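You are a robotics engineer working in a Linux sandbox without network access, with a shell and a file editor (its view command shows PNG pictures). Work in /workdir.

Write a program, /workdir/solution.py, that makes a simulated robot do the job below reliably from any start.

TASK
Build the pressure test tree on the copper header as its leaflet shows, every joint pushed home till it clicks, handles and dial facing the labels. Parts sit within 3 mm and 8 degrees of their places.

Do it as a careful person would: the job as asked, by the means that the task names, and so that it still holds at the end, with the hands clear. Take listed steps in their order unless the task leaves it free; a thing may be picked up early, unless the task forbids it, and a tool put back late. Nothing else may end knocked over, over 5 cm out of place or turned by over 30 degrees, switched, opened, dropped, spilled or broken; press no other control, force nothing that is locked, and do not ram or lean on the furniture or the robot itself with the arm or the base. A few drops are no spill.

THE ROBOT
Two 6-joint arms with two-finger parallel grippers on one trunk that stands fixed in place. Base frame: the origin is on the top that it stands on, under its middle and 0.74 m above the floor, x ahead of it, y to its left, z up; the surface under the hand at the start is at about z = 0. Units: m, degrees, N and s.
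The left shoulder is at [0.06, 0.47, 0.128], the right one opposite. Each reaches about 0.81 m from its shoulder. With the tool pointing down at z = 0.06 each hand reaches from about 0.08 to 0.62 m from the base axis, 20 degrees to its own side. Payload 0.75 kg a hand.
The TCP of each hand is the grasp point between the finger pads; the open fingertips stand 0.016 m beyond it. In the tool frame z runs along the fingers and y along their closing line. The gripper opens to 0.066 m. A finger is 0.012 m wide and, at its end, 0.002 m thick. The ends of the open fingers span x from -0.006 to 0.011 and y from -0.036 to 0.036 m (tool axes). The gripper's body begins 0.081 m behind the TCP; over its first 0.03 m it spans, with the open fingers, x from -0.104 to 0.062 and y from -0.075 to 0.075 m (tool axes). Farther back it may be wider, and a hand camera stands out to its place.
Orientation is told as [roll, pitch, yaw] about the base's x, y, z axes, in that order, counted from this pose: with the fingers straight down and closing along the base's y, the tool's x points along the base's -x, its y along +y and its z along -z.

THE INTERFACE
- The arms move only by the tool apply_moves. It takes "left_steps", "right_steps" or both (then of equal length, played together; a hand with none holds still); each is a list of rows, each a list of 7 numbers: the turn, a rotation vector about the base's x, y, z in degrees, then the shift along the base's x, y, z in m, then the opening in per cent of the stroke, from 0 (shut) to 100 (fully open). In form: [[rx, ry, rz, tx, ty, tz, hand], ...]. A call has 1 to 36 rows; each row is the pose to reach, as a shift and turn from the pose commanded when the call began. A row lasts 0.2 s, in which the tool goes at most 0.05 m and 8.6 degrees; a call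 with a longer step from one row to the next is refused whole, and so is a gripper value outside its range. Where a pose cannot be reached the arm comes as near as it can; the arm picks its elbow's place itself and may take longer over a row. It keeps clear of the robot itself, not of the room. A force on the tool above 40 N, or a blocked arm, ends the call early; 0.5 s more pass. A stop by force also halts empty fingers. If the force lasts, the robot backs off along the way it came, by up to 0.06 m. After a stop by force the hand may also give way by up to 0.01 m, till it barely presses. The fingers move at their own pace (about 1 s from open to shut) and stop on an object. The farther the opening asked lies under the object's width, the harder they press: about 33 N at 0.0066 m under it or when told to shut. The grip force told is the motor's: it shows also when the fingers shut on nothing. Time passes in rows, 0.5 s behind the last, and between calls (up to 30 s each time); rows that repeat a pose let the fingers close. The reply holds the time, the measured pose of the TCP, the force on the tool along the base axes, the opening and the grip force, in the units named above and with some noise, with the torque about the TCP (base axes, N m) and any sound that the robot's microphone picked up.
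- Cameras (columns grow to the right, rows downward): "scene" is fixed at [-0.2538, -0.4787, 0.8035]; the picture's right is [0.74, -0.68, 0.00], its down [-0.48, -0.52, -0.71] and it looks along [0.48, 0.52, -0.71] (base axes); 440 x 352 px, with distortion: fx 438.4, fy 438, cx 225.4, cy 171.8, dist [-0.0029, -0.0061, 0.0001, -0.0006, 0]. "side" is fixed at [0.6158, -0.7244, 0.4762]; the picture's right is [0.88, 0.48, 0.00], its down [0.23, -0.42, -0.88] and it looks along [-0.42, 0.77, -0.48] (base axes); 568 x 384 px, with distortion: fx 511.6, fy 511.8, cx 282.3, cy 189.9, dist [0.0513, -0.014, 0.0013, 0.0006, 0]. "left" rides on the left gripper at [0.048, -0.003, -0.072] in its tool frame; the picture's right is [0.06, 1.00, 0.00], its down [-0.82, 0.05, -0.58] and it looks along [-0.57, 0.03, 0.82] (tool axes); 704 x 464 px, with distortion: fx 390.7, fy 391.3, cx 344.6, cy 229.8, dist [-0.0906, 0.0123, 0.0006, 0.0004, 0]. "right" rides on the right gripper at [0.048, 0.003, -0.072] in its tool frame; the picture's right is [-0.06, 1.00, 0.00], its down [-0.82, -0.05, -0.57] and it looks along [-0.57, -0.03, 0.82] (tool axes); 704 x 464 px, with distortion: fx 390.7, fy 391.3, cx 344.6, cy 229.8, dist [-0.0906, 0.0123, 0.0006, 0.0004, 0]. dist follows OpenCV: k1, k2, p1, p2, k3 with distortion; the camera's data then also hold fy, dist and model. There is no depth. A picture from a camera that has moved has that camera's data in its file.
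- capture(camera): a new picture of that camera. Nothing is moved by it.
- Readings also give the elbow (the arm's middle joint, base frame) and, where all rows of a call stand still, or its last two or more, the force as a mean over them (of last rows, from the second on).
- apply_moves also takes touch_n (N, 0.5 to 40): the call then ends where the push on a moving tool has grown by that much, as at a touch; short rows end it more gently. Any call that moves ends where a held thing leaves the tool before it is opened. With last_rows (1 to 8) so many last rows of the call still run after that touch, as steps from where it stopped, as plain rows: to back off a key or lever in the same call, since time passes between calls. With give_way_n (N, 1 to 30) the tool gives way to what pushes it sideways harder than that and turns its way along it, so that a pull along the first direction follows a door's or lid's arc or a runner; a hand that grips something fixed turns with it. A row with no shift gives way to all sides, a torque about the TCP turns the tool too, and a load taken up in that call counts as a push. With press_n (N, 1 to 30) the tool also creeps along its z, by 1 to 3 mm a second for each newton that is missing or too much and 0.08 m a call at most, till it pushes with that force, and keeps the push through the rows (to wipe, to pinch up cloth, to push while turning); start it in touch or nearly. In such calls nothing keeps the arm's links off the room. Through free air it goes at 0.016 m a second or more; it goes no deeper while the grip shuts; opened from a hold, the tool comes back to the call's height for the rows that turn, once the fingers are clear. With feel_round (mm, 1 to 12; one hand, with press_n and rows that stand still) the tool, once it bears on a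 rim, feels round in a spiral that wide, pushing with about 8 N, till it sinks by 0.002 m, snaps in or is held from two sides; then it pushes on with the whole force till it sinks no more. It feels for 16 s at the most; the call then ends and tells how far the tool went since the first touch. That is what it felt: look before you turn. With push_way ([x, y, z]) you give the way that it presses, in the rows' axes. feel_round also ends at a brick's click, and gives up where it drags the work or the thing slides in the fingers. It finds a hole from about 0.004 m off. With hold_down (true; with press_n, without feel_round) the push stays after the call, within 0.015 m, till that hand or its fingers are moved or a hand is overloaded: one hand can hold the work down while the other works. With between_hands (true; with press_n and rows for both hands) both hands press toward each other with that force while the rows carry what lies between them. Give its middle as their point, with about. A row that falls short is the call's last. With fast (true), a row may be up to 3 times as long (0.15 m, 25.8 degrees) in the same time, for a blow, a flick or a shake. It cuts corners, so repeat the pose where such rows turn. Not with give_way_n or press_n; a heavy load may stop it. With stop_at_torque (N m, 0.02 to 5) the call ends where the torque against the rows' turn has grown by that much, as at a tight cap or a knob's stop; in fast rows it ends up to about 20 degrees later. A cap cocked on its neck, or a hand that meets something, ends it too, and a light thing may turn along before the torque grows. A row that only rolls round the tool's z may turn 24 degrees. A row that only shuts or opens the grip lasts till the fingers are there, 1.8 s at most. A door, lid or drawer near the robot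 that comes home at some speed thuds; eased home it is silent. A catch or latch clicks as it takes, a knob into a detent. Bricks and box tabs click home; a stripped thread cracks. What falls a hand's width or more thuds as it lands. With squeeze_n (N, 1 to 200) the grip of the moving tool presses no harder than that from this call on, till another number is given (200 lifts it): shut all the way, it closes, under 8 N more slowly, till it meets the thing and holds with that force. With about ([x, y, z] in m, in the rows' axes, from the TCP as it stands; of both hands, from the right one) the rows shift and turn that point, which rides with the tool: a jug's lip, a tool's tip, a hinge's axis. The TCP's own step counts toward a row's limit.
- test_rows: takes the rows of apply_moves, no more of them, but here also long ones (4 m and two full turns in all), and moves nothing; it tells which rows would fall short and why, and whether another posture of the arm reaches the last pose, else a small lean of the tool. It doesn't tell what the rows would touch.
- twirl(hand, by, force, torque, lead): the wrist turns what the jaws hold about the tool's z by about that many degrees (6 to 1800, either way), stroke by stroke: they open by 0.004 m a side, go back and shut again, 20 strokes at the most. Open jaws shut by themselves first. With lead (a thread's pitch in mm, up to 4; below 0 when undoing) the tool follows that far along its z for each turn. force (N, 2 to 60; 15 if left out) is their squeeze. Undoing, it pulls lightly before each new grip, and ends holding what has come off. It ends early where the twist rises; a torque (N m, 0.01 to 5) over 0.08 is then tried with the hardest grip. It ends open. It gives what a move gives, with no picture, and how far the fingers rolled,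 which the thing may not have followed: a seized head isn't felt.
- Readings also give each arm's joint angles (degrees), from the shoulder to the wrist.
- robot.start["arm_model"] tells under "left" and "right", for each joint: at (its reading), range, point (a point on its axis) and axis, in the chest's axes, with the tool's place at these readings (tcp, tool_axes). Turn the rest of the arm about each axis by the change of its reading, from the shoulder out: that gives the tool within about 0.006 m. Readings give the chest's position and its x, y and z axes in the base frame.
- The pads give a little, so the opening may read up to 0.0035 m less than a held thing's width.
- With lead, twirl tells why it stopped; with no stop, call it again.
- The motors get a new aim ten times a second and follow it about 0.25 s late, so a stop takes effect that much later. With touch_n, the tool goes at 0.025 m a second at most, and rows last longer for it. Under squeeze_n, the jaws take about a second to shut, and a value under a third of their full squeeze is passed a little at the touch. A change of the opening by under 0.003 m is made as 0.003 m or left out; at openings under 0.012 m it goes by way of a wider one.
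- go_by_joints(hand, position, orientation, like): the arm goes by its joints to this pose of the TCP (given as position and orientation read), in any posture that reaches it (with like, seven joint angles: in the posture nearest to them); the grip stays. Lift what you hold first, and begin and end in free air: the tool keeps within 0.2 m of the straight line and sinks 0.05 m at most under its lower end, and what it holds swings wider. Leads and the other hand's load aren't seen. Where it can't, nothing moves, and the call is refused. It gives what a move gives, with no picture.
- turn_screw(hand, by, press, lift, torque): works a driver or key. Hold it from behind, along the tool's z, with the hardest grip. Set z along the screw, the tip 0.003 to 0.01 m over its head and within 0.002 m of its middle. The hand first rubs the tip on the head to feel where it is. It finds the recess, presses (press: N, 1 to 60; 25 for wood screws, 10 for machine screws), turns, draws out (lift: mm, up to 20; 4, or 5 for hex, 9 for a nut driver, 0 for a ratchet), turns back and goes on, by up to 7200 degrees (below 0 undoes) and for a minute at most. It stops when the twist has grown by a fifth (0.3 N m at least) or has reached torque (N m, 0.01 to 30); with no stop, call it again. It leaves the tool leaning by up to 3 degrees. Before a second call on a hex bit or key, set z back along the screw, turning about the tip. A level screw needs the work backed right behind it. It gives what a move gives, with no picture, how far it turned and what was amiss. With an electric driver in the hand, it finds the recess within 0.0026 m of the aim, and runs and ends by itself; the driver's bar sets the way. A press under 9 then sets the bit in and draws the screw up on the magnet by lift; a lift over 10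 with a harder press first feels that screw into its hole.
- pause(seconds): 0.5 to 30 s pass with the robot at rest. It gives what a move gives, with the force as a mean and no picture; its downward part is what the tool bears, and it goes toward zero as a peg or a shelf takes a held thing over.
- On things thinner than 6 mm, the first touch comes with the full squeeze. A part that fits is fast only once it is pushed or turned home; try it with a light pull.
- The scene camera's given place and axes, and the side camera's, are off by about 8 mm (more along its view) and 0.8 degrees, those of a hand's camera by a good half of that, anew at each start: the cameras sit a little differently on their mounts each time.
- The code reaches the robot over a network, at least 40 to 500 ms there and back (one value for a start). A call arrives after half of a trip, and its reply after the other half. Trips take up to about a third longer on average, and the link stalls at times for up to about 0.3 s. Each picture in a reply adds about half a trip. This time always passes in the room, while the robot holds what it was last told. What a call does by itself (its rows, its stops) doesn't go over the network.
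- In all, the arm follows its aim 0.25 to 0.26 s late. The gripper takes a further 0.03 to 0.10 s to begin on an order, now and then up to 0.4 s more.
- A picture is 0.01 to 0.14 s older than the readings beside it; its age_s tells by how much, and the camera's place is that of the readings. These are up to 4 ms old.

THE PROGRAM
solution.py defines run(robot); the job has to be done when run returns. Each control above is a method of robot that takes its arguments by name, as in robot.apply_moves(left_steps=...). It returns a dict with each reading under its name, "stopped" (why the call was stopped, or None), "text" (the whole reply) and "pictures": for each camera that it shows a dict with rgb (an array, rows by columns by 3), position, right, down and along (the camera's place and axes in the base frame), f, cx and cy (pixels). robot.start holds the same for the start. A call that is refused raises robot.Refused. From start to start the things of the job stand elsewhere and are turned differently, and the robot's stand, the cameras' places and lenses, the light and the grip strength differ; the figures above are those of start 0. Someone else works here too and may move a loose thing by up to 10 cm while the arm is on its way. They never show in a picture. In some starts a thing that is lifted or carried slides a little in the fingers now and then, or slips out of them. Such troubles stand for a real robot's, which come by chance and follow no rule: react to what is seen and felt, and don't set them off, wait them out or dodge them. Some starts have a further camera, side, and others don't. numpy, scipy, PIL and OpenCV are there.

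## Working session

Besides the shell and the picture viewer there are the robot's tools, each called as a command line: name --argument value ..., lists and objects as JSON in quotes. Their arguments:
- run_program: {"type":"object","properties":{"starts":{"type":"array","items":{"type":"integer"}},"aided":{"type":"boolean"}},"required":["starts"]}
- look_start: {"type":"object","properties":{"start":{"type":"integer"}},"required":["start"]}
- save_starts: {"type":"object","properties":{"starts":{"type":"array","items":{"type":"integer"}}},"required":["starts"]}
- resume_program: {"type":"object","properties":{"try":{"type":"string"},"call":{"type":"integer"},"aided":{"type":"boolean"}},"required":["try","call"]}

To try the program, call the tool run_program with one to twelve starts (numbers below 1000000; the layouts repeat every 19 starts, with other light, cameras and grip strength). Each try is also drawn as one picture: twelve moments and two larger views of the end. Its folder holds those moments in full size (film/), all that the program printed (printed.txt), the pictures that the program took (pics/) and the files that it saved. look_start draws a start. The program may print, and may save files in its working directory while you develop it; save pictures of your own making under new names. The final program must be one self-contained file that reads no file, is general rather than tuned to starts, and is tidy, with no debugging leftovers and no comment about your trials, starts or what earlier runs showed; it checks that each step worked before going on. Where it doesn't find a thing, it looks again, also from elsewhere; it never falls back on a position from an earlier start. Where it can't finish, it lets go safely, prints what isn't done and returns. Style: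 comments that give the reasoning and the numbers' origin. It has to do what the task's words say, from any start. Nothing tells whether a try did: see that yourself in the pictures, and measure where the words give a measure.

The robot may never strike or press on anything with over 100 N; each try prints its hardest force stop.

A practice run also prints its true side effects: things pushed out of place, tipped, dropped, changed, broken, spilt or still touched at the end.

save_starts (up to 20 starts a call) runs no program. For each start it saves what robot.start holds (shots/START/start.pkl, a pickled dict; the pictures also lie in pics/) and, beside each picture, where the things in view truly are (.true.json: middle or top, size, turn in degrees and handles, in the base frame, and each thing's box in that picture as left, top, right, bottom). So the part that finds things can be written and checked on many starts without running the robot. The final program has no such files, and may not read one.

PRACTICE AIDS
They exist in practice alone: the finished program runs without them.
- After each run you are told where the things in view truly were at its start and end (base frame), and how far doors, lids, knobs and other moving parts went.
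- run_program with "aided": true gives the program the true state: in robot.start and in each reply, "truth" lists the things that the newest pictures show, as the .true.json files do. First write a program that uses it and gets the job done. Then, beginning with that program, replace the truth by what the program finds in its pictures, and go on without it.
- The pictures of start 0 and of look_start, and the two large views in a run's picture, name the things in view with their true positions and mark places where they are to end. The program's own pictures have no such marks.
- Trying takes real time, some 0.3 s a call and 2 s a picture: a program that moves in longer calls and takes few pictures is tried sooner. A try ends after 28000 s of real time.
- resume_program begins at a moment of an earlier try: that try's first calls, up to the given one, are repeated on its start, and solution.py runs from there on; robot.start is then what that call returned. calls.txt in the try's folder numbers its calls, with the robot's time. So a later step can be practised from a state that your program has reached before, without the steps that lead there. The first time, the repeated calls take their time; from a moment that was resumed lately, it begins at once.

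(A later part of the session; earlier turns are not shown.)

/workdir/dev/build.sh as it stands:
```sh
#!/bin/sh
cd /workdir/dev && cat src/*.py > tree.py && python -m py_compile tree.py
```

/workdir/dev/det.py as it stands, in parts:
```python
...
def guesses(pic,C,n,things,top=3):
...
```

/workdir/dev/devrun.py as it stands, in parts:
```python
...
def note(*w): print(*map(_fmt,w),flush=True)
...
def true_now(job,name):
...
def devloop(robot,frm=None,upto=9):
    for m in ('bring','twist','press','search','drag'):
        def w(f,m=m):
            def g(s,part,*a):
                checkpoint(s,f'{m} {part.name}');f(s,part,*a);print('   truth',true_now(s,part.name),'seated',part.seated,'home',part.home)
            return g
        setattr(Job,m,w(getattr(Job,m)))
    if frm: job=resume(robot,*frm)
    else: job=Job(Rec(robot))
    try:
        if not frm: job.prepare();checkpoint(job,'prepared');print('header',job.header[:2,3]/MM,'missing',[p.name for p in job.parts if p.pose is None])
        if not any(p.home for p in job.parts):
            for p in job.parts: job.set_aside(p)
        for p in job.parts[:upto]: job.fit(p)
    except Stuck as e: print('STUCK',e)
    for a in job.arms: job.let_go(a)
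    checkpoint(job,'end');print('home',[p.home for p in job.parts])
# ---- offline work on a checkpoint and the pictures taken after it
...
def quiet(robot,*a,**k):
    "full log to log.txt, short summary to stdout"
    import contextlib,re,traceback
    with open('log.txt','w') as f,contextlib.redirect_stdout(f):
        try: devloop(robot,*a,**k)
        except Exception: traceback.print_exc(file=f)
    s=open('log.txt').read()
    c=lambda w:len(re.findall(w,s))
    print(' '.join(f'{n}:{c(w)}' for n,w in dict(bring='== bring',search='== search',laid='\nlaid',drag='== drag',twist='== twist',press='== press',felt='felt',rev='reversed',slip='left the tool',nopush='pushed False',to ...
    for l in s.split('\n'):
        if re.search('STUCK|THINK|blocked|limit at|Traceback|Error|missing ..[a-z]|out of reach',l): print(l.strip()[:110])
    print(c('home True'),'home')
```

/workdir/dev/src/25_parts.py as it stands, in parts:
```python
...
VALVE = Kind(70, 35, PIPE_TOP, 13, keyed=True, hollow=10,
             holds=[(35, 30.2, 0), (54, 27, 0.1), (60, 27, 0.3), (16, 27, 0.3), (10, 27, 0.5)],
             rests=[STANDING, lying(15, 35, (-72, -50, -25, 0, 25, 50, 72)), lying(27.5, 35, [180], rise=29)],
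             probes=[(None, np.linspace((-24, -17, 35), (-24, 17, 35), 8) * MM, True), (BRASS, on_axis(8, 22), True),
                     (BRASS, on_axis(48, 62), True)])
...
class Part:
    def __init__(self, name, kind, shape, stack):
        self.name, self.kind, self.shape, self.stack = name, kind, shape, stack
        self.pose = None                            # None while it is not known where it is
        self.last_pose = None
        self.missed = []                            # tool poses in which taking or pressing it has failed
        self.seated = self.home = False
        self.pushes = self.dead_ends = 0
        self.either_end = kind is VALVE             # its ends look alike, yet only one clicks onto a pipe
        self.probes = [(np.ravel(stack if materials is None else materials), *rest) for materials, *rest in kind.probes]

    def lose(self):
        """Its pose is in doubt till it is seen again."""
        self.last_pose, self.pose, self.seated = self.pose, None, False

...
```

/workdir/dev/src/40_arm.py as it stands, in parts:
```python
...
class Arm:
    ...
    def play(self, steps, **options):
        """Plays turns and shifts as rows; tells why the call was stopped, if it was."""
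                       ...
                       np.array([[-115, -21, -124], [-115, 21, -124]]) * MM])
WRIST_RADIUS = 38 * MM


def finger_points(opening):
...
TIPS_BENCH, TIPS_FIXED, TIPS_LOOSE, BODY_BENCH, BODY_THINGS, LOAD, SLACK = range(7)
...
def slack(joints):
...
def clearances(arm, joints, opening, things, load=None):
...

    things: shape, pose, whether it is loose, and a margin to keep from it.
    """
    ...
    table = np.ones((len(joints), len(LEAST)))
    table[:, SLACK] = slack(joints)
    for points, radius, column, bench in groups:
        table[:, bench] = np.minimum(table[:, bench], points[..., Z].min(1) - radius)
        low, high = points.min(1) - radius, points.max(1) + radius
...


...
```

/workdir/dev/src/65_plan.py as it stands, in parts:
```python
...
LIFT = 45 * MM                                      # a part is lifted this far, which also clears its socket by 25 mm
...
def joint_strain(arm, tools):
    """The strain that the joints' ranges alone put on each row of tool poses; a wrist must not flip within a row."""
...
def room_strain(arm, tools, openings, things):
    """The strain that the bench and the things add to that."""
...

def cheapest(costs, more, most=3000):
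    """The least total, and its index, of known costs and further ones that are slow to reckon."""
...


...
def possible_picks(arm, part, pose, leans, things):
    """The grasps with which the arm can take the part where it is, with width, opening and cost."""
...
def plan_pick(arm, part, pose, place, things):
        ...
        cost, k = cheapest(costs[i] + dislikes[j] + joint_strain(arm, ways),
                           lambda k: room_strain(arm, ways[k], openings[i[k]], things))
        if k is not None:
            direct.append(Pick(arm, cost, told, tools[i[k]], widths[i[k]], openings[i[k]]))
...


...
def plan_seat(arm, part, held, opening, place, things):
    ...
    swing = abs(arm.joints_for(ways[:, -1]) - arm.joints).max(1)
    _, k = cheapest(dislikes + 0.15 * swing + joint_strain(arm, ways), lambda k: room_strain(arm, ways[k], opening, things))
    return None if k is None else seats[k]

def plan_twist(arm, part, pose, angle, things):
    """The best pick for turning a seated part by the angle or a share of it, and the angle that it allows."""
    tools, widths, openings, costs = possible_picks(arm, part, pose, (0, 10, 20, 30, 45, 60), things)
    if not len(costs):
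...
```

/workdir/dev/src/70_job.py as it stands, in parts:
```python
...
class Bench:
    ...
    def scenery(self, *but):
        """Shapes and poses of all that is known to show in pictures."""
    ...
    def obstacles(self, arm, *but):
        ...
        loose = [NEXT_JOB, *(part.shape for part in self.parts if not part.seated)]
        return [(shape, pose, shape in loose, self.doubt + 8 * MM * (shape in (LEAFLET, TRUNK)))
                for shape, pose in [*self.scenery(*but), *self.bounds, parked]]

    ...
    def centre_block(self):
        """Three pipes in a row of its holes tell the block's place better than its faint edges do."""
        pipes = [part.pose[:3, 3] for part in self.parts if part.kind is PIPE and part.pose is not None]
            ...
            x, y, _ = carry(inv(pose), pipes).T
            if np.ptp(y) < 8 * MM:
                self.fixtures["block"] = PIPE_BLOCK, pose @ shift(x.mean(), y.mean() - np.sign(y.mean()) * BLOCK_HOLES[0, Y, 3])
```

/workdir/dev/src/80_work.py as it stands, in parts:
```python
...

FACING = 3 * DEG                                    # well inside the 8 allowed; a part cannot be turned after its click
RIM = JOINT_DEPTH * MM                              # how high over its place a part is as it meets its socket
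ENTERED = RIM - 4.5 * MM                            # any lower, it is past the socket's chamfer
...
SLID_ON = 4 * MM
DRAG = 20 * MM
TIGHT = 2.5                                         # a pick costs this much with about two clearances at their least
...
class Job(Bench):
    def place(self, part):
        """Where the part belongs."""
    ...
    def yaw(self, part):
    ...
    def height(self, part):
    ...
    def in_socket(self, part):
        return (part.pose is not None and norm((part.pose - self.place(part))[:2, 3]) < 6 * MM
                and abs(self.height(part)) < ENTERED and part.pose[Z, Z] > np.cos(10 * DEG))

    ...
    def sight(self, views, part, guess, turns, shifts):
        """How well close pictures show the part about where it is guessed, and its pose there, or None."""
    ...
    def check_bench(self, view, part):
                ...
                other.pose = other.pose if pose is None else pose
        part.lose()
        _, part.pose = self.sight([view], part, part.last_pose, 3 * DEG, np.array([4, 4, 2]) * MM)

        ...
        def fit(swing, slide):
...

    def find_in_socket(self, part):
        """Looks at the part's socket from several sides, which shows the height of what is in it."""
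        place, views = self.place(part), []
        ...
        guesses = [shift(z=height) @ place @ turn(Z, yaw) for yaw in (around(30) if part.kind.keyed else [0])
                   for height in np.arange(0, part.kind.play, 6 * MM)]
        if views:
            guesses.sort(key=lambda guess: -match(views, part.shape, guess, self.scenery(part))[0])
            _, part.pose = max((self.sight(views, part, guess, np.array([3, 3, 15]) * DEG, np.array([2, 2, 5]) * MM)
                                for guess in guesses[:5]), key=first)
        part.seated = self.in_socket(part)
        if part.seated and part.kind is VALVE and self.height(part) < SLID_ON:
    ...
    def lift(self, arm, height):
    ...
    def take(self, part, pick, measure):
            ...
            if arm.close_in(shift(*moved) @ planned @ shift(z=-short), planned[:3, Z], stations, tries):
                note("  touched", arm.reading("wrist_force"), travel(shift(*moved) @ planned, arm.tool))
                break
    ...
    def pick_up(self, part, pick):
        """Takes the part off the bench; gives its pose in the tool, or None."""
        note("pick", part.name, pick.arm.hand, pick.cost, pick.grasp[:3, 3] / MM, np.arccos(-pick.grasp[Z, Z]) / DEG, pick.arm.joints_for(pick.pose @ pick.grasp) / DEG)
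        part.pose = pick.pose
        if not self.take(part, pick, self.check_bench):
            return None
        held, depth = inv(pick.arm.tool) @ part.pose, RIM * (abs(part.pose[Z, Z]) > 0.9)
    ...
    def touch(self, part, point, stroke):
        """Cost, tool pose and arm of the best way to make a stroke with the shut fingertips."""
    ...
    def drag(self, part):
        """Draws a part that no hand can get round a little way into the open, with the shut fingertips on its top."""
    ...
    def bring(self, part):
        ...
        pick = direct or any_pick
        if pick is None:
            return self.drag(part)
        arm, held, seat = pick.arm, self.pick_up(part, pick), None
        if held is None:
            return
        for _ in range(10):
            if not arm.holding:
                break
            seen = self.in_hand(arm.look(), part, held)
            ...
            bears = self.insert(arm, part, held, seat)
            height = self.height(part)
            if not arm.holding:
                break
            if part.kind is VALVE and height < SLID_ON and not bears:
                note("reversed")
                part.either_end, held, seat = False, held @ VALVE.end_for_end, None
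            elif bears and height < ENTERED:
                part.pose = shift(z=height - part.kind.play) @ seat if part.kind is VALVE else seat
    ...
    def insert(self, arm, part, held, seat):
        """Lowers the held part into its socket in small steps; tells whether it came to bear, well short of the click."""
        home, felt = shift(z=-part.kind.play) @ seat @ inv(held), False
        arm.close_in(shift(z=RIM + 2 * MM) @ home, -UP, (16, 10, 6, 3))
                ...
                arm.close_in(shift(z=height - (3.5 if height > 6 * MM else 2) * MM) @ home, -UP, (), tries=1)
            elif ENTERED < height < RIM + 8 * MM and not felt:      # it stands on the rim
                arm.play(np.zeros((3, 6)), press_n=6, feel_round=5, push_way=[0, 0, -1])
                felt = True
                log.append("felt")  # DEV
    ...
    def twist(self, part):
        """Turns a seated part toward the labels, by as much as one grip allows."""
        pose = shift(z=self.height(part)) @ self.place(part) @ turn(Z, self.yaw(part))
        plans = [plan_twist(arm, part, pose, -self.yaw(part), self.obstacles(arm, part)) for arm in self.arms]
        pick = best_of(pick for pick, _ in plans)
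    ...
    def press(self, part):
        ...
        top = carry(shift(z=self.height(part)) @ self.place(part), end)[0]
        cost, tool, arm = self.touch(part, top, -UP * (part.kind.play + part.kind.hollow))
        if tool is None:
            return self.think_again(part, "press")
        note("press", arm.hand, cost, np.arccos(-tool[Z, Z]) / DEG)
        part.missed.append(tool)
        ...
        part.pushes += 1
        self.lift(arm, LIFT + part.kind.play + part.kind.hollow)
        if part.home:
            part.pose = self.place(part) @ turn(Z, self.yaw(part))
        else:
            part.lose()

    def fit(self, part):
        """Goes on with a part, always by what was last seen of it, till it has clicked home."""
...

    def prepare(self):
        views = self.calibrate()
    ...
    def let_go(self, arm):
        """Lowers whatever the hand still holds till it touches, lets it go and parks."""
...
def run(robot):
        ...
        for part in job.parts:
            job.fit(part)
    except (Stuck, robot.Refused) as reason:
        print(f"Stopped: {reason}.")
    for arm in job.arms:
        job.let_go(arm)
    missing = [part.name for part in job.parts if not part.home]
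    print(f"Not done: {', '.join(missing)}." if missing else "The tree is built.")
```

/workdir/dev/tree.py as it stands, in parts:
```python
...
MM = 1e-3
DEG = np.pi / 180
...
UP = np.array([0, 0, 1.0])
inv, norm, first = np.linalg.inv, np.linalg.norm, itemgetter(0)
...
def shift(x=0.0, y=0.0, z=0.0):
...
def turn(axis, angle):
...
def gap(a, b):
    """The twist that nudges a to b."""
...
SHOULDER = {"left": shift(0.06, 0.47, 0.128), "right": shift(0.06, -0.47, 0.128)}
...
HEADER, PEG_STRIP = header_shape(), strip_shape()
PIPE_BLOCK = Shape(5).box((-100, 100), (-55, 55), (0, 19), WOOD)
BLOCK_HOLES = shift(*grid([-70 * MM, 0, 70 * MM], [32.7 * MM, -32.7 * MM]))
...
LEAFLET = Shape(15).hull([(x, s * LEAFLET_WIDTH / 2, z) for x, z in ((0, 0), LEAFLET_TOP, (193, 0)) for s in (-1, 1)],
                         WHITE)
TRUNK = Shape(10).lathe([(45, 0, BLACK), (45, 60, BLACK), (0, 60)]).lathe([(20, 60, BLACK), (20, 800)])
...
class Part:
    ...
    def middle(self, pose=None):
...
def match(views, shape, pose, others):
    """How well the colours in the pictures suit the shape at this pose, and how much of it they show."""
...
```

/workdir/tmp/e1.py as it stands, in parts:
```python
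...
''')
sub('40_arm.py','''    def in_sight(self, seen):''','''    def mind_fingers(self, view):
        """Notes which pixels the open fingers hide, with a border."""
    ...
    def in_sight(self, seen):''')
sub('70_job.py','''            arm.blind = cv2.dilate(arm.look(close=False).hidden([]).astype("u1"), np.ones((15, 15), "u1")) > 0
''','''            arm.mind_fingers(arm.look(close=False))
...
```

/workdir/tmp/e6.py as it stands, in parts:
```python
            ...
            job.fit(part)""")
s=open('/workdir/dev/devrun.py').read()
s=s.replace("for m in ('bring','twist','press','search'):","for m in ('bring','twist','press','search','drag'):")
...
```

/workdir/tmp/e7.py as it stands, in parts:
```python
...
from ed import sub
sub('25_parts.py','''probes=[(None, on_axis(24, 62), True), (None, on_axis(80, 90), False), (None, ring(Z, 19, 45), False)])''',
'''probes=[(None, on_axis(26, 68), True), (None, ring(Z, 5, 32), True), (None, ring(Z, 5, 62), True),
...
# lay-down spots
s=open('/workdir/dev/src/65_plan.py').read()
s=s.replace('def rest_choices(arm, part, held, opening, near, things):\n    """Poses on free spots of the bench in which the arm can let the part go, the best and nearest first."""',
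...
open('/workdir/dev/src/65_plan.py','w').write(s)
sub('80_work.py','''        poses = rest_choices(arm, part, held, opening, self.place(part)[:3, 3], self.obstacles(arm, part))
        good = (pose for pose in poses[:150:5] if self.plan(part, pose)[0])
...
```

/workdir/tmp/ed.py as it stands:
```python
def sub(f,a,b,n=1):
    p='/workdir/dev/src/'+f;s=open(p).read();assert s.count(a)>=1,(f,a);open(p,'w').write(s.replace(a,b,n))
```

```bash
cd /workdir; export OMP_NUM_THREADS=1 OPENBLAS_NUM_THREADS=1; cp -r dev/src tmp/src_ctx7_start; python - <<'EOF'
import sys; sys.path.insert(0,'tmp')
from ed import sub
# fingers must clear the socket while shut, too
sub('65_plan.py','''def cheapest(costs''','''def seat_strain(arm, tools, widths, openings, things):
    """The same at a socket, which the fingers must also clear while they are shut on the part."""
    return np.maximum(room_strain(arm, tools[:, :1], widths, things), room_strain(arm, tools, openings, things))


def cheapest(costs''')
sub('65_plan.py','lambda k: room_strain(arm, ways[k], openings[i[k]], things))\n        if k is not None:','lambda k: seat_strain(arm, ways[k], widths[i[k]], openings[i[k]], things))\n        if k is not None:')
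sub('65_plan.py','''    _, k = cheapest(dislikes + 0.15 * swing + joint_strain(arm, ways), lambda k: room_strain(arm, ways[k], opening, things))''',
'''    _, k = cheapest(dislikes + 0.15 * swing + joint_strain(arm, ways),
                    lambda k: seat_strain(arm, ways[k], arm.opening, opening, things))''')
sub('65_plan.py','''    tools, widths, openings, costs = possible_picks(arm, part, pose, (0, 10, 20, 30, 45, 60), things)''',
'''    leans = (0, 10, 20, 30, 45, 60) + (75, 90) * part.home          # by then, another part may stand on it
    tools, widths, openings, costs = possible_picks(arm, part, pose, leans, things)''')
# own shoulder
sub('40_arm.py','''    table[:, SLACK] = slack(joints)
    for points''','''    table[:, SLACK] = slack(joints)
    table[:, BODY_THINGS] = norm((tool[:, :3, 3] + wrist) / 2 - SHOULDER[arm.hand][:3, 3], axis=1) - SHOULDER_ROOM
    for points''')
sub('40_arm.py','''WRIST_RADIUS = 38 * MM
''','''WRIST_RADIUS = 38 * MM
SHOULDER_ROOM = 160 * MM                            # the robot brings the middle of a hand no nearer to its shoulder
''')
# lost parts
sub('25_parts.py','''        self.last_pose = None
''','''        self.last_pose, self.about_there = None, False
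''')
sub('25_parts.py','self.pushes = self.dead_ends = 0','self.pushes = self.bumps = self.dead_ends = 0')
sub('25_parts.py','''    def lose(self):
        """Its pose is in doubt till it is seen again."""
        self.last_pose, self.pose, self.seated = self.pose, None, False''','''    def lose(self, fallen=False):
        """Its pose is in doubt till it is seen again."""
        self.last_pose, self.about_there, self.pose, self.seated = self.pose, not fallen, None, False''')
sub('70_job.py','''        return [(shape, pose, shape in loose, self.doubt + 8 * MM * (shape in (LEAFLET, TRUNK)))
                for shape, pose in [*self.scenery(*but), *self.bounds, parked]]''','''        known = [(shape, pose, shape in loose, self.doubt + 8 * MM * (shape in (LEAFLET, TRUNK)))
                 for shape, pose in [*self.scenery(*but), *self.bounds, parked]]
        return known + [(part.shape, part.last_pose, True, 15 * MM) for part in self.parts
                        if part.pose is None and part.about_there and part not in but]''')
sub('70_job.py','''        """Three pipes in a row of its holes tell the block's place better than its faint edges do."""''',
'''        """Three pipes in a row of its holes tell the block's place better than its faint edges do. The strip, whose
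        ends are as faint, is in line with it."""''')
sub('70_job.py','''            if np.ptp(y) < 8 * MM:
                self.fixtures["block"] = PIPE_BLOCK, pose @ shift(x.mean(), y.mean() - np.sign(y.mean()) * BLOCK_HOLES[0, Y, 3])
''','''            if np.ptp(y) < 8 * MM:
                pose = pose @ shift(x.mean(), y.mean() - np.sign(y.mean()) * BLOCK_HOLES[0, Y, 3])
                self.fixtures["block"] = PIPE_BLOCK, pose
                if "strip" in self.fixtures:
                    self.fixtures["strip"] = PEG_STRIP, pose @ shift(y=(inv(pose) @ self.fixtures["strip"][1])[Y, 3])
''')
W='80_work.py'
sub(W,'''FACING = 3 * DEG                                    # well inside the 8 allowed; a part cannot be turned after its click''',
'''FACING = 3 * DEG                                    # of the 8 allowed; later work on a stack may turn it by 2 more''')
sub(W,'part.pose[Z, Z] > np.cos(10 * DEG))','part.pose[Z, Z] > np.cos(13 * DEG))')
sub(W,'''    def find_in_socket(self, part):
        """Looks at the part's socket from several sides, which shows the height of what is in it."""''','''    def view_socket(self, part):
        """The part's pose in its socket, or None. Pictures from several sides show how high it stands."""''')
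sub(W,'''                   for height in np.arange(0, part.kind.play, 6 * MM)]
        if views:
            guesses.sort(key=lambda guess: -match(views, part.shape, guess, self.scenery(part))[0])
            _, part.pose = max((self.sight(views, part, guess, np.array([3, 3, 15]) * DEG, np.array([2, 2, 5]) * MM)
                                for guess in guesses[:5]), key=first)
        part.seated''','''                   for height in ([0] if part.home else np.arange(0, RIM, 6 * MM))]
        if not views:
            return None
        guesses.sort(key=lambda guess: -match(views, part.shape, guess, self.scenery(part))[0])
        return max((self.sight(views, part, guess, np.array([4, 4, 15]) * DEG, np.array([3, 3, 5]) * MM)
                    for guess in guesses[:6]), key=first)[1]

    def find_in_socket(self, part):
        part.pose = self.view_socket(part)
        part.seated''')
sub(W,'''                note("  touched",''','''                part.bumps += 1
                note("  touched",''')
sub(W,'''        if pick is None:
            return self.drag(part)
        arm, held, seat = pick.arm, self.pick_up(part, pick), None
        if held is None:
            return
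        for _ in range(10):
            if not arm.holding:
                break''','''        if pick is None or part.bumps >= 3 and abs(part.pose[Z, Z]) < 0.7:      # it lies against something unseen
            part.bumps = 0
            return self.drag(part)
        arm, held, seat, tries = pick.arm, self.pick_up(part, pick), None, 0
        if held is None:
            return
        for _ in range(10):
            if not arm.holding or tries == 3:       # more would only drag at the stack
                break''')
sub(W,'''            height = self.height(part)
            if not arm.holding:
                break
            if part.kind is VALVE''','''            height, tries = self.height(part), tries + 1
            if not arm.holding:
                break
            if part.kind is VALVE''')
sub(W,'elif bears and height < ENTERED:','elif bears and height < part.kind.play + NEARLY:')
sub(W,'''DRAG = 20 * MM''','''NEARLY = 4 * MM                                     # a part that bears this near its seal will not tip when let go
DRAG = 20 * MM''')
sub(W,'home, felt = shift(z=-part.kind.play) @ seat @ inv(held), False','home, felt_at = shift(z=-part.kind.play) @ seat @ inv(held), RIM + 10 * MM')
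sub(W,'''            elif ENTERED < height < RIM + 8 * MM and not felt:      # it stands on the rim
                arm.play(np.zeros((3, 6)), press_n=6, feel_round=5, push_way=[0, 0, -1])
                felt = True''','''            elif part.kind.play + NEARLY < height < felt_at - 2 * MM:       # on the rim, or cocked in the mouth
                arm.play(np.zeros((3, 6)), press_n=6, feel_round=5 if height > ENTERED else 2, push_way=[0, 0, -1])
                felt_at = height''')
sub(W,'''        part.lose()
        print(f"The {part.name} slipped''','''        part.lose(fallen=True)
        print(f"The {part.name} slipped''')
sub(W,'''        cost, tool, arm = self.touch(part, top, -UP * (part.kind.play + part.kind.hollow))''','''        stroke = max(self.height(part), part.kind.play) + part.kind.hollow
        _, tool, arm = self.touch(part, top, -UP * stroke)''')
sub(W,'note("press", arm.hand, cost, ','note("press", arm.hand, ')
sub(W,'self.lift(arm, LIFT + part.kind.play + part.kind.hollow)','self.lift(arm, LIFT + stroke)')
sub(W,'''    def prepare(self):''','''    def square_up(self, part):
        """Push fits swivel, so work higher up may have turned a part: it is measured again, and turned back."""
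        for _ in range(4):
            known, part.pose = part.pose, self.view_socket(part)
            if not self.in_socket(part):
                part.pose = known
            elif abs(self.yaw(part)) < FACING + 2 * DEG:
                return
            else:
                self.twist(part)
            if part.pose is None:
                part.pose = part.last_pose
            part.seated = True
        print(f"The {part.name} was not seen to face the labels.")

    def prepare(self):''')
sub(W,'''            job.fit(part)
    except (Stuck, robot.Refused) as reason:
        print(f"Stopped: {reason}.")
    for arm in job.arms:
        job.let_go(arm)
    missing = [part.name for part in job.parts if not part.home]
    print(f"Not done: {', '.join(missing)}." if missing else "The tree is built.")''','''            job.fit(part)
        for part in job.parts:
            if part.kind.keyed:
                job.square_up(part)
        print("All nine parts have clicked home.")
    except (Stuck, robot.Refused) as reason:
        missing = ", ".join(part.name for part in job.parts if not part.home)
        print(f"Stopped: {reason}. Not done: {missing or 'the last check of handles and dial'}.")
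    for arm in job.arms:
        job.let_go(arm)''')
s=open('dev/devrun.py').read()
s=s.replace("('bring','twist','press','search','drag')","('bring','twist','press','search','drag','square_up')")
s=s.replace("        for p in job.parts[:upto]: job.fit(p)\n","        for p in job.parts[:upto]: job.fit(p)\n        for p in job.parts[:upto]:\n            if p.kind.keyed: job.square_up(p);print('   yaw',p.name,round(job.yaw(p)/DEG,1),'true',true_now(job,p.name)[1]+90)\n")
s=s.replace("out of reach',l)","out of reach|was not seen',l)")
s=s.replace("    print(c('home True'),'home')","    print(s.strip().split('\\n')[-1].count('True'),'home; yaws',re.findall(r'   yaw \\S+ ?[a-z]* (\\S+) true (\\S+)',s))")
open('dev/devrun.py','w').write(s)
EOF
sh dev/build.sh; grep -n "== " runs/027_start29/log.txt | tail -12; cat dev/rec.py
```

```text
129:== bring blue valve: call 378 t=651 cpu=74
141:== twist blue valve: call 412 t=707 cpu=79
153:== press blue valve: call 432 t=742 cpu=83
161:== bring white valve: call 454 t=772 cpu=83
173:== twist white valve: call 489 t=824 cpu=87
185:== twist white valve: call 509 t=860 cpu=90
197:== press white valve: call 527 t=886 cpu=93
205:== bring arrestor: call 549 t=917 cpu=93
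217:== press arrestor: call 588 t=978 cpu=96
225:== bring gauge: call 609 t=1007 cpu=96
237:== search gauge: call 646 t=1069 cpu=98
255:== end: call 778 t=1360 cpu=118
import pickle,numpy as np
class Rec:
    "dev wrapper: logs every reply"
    def __init__(s,robot,n=0):
        s._r=robot;s.n=n;s.truth={};s.start=robot.start;s.Refused=robot.Refused;s.log=[("start",{"n":n},robot.start)];s.f=open('log.pkl','wb');s._w(s.log[0])
    def _w(s,e): pickle.dump(e,s.f);s.f.flush()
    def __getattr__(s,n):
        def f(**k):
            r=getattr(s._r,n)(**k);s._w((n,k,r));s.n+=1
            s.truth.update({t['name'].replace(' push-fit','').replace(' riser','').replace('hammer ','').replace('test gauge','gauge').replace('air fill ',''):t for t in r.get('truth') or []})
            if r.get('stopped') or r.get('heard'): print(f'   ! call {s.n}',str(r.get('stopped'))[:150],'heard',r.get('heard'))
            return r
        return f
def load(p):
    out=[]
    with open(p+'/log.pkl','rb') as f:
        while True:
            try: out.append(pickle.load(f))
            except EOFError: return out
```

```bash
cd /workdir; export OMP_NUM_THREADS=1 OPENBLAS_NUM_THREADS=1; python - <<'EOF'
import sys; sys.path.insert(0,'tmp')
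from ed import sub
W='80_work.py'
sub(W,'home, felt_at = shift(z=-part.kind.play) @ seat @ inv(held), RIM + 10 * MM','home, felt = shift(z=-part.kind.play) @ seat @ inv(held), False')
sub(W,'''part.kind.play + NEARLY < height < felt_at - 2 * MM:       # on''','''part.kind.play + NEARLY < height < RIM + 8 * MM and not felt:      # on''')
sub(W,'felt_at = height','felt = True')
sub(W,'elif bears and height < part.kind.play + NEARLY:','elif bears and height < part.kind.play + NEARLY and self.in_socket(part):')
EOF
sh dev/build.sh
cat > solution.py <<'EOF'
import sys; sys.path.insert(0,'/workdir/dev')
from devrun import *
import devrun
def run(robot):
    if robot.start['time_s']>1500: quiet(robot,('027_start12',996))
    else:
        f=devrun.fresh
        def g(job):
            f(job);job.parts[7].about_there=True
        devrun.fresh=g
        quiet(robot,('027_start29',646))
EOF
```

```text
(no output)
```

resume_program --try "027_start29" --call 646 --aided true

```text
start 29: the program ran to its end; ended at 1617 s after 251 calls; force stops 0; side effects: none; picture: runs/028_start29/film.png
truly, at the start (base frame, m): red riser pipe middle [0.29, -0.192, 0.036], turned -90.0 degrees; red push-fit valve middle [0.392, 0.317, 0.02], turned 36.0 degrees; hammer arrestor middle [0.191, 0.039, 0.013], turned 49.0 degrees; blue riser pipe middle [0.22, -0.192, 0.036], turned -90.0 degrees; blue push-fit valve middle [0.381, 0.155, 0.019], turned 131.0 degrees; test gauge middle [0.37, 0.034, 0.011], turned 20.0 degrees; white riser pipe middle [0.36, -0.192, 0.036], turned -90.0 degrees; white push-fit valve middle [0.121, 0.197, 0.017], turned 118.0 degrees; air fill nipple middle [0.396, -0.092, 0.011], turned -11.0 degrees; pressure test tree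 leaflet middle [0.578, -0.027, 0.133], turned -88.0 degrees; shower trim plate middle [0.285, -0.48, 0.017], turned -90.0 degrees; shower lever middle [0.43, -0.488, 0.018], turned 180.0 degrees
truly, at the end (base frame, m): red riser pipe middle [0.3, 0.085, 0.083], turned -87.0 degrees; red push-fit valve middle [0.293, 0.085, 0.132], turned -91.0 degrees; hammer arrestor middle [0.3, 0.085, 0.195], turned 72.0 degrees; blue riser pipe middle [0.3, 0.0, 0.083], turned -49.0 degrees; blue push-fit valve middle [0.293, 0.0, 0.132], turned -90.0 degrees; test gauge middle [0.299, 0.001, 0.192], turned -91.0 degrees; white riser pipe middle [0.3, -0.085, 0.083], turned -78.0 degrees; white push-fit valve middle [0.294, -0.085, 0.132], turned -91.0 degrees; air fill nipple middle [0.3, -0.085, 0.18], turned 93.0 degrees; shower trim plate middle [0.285, -0.48, 0.017], turned -90.0 degrees; shower lever middle [0.43, -0.488, 0.018], turned 180.0 degrees; shower valve leaflet middle [0.589, -0.72, 0.133], turned -90.0 degrees
bring:1 search:2 twist:6 press:2
9 home; yaws [('-1.1', '-1.0'), ('0.1', '0.0'), ('-0.4', '-1.0'), ('-1.6', '-1.0')]
```

resume_program --try "027_start12" --call 996 --aided true

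```text
start 12: the program ran to its end; ended at 2048 s after 64 calls; force stops 1, the hardest at 44 N; side effects: none; picture: runs/029_start12/film.png
truly, at the start (base frame, m): red riser pipe middle [0.29, -0.192, 0.036], turned -90.0 degrees; red push-fit valve middle [0.342, 0.308, 0.017], turned 123.0 degrees; hammer arrestor middle [0.379, 0.041, 0.013], turned 147.0 degrees; blue riser pipe middle [0.22, -0.192, 0.036], turned -90.0 degrees; blue push-fit valve middle [0.215, 0.063, 0.029], turned 38.0 degrees; test gauge middle [0.178, -0.316, 0.011], turned -127.0 degrees; white riser pipe middle [0.36, -0.192, 0.036], turned -90.0 degrees; white push-fit valve middle [0.437, -0.066, 0.02], turned -47.0 degrees; air fill nipple middle [0.469, -0.202, 0.011], turned 99.0 degrees; pressure test tree leaflet middle [0.564, 0.072, 0.133], turned -87.0 degrees; shower trim plate middle [0.285, -0.48, 0.017], turned -90.0 degrees; shower lever middle [0.43, -0.488, 0.018], turned 180.0 degrees
truly, at the end (base frame, m): red riser pipe middle [0.3, 0.085, 0.083], turned -83.0 degrees; red push-fit valve middle [0.294, 0.085, 0.133], turned -89.0 degrees; hammer arrestor middle [0.301, 0.086, 0.195], turned 174.0 degrees; blue riser pipe middle [0.3, 0.0, 0.083], turned -20.0 degrees; blue push-fit valve middle [0.293, 0.001, 0.132], turned -93.0 degrees; test gauge middle [0.3, 0.001, 0.192], turned -90.0 degrees; white riser pipe middle [0.3, -0.085, 0.083], turned -77.0 degrees; white push-fit valve middle [0.293, -0.086, 0.132], turned -87.0 degrees; air fill nipple middle [0.299, -0.085, 0.18], turned 102.0 degrees; shower trim plate middle [0.285, -0.48, 0.017], turned -90.0 degrees; shower lever middle [0.43, -0.488, 0.018], turned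 180.0 degrees; shower valve leaflet middle [0.589, -0.72, 0.133], turned -90.0 degrees
twist:1
9 home; yaws [('0.5', '1.0'), ('-2.1', '-3.0'), ('2.7', '3.0'), ('1.0', '0.0')]
```

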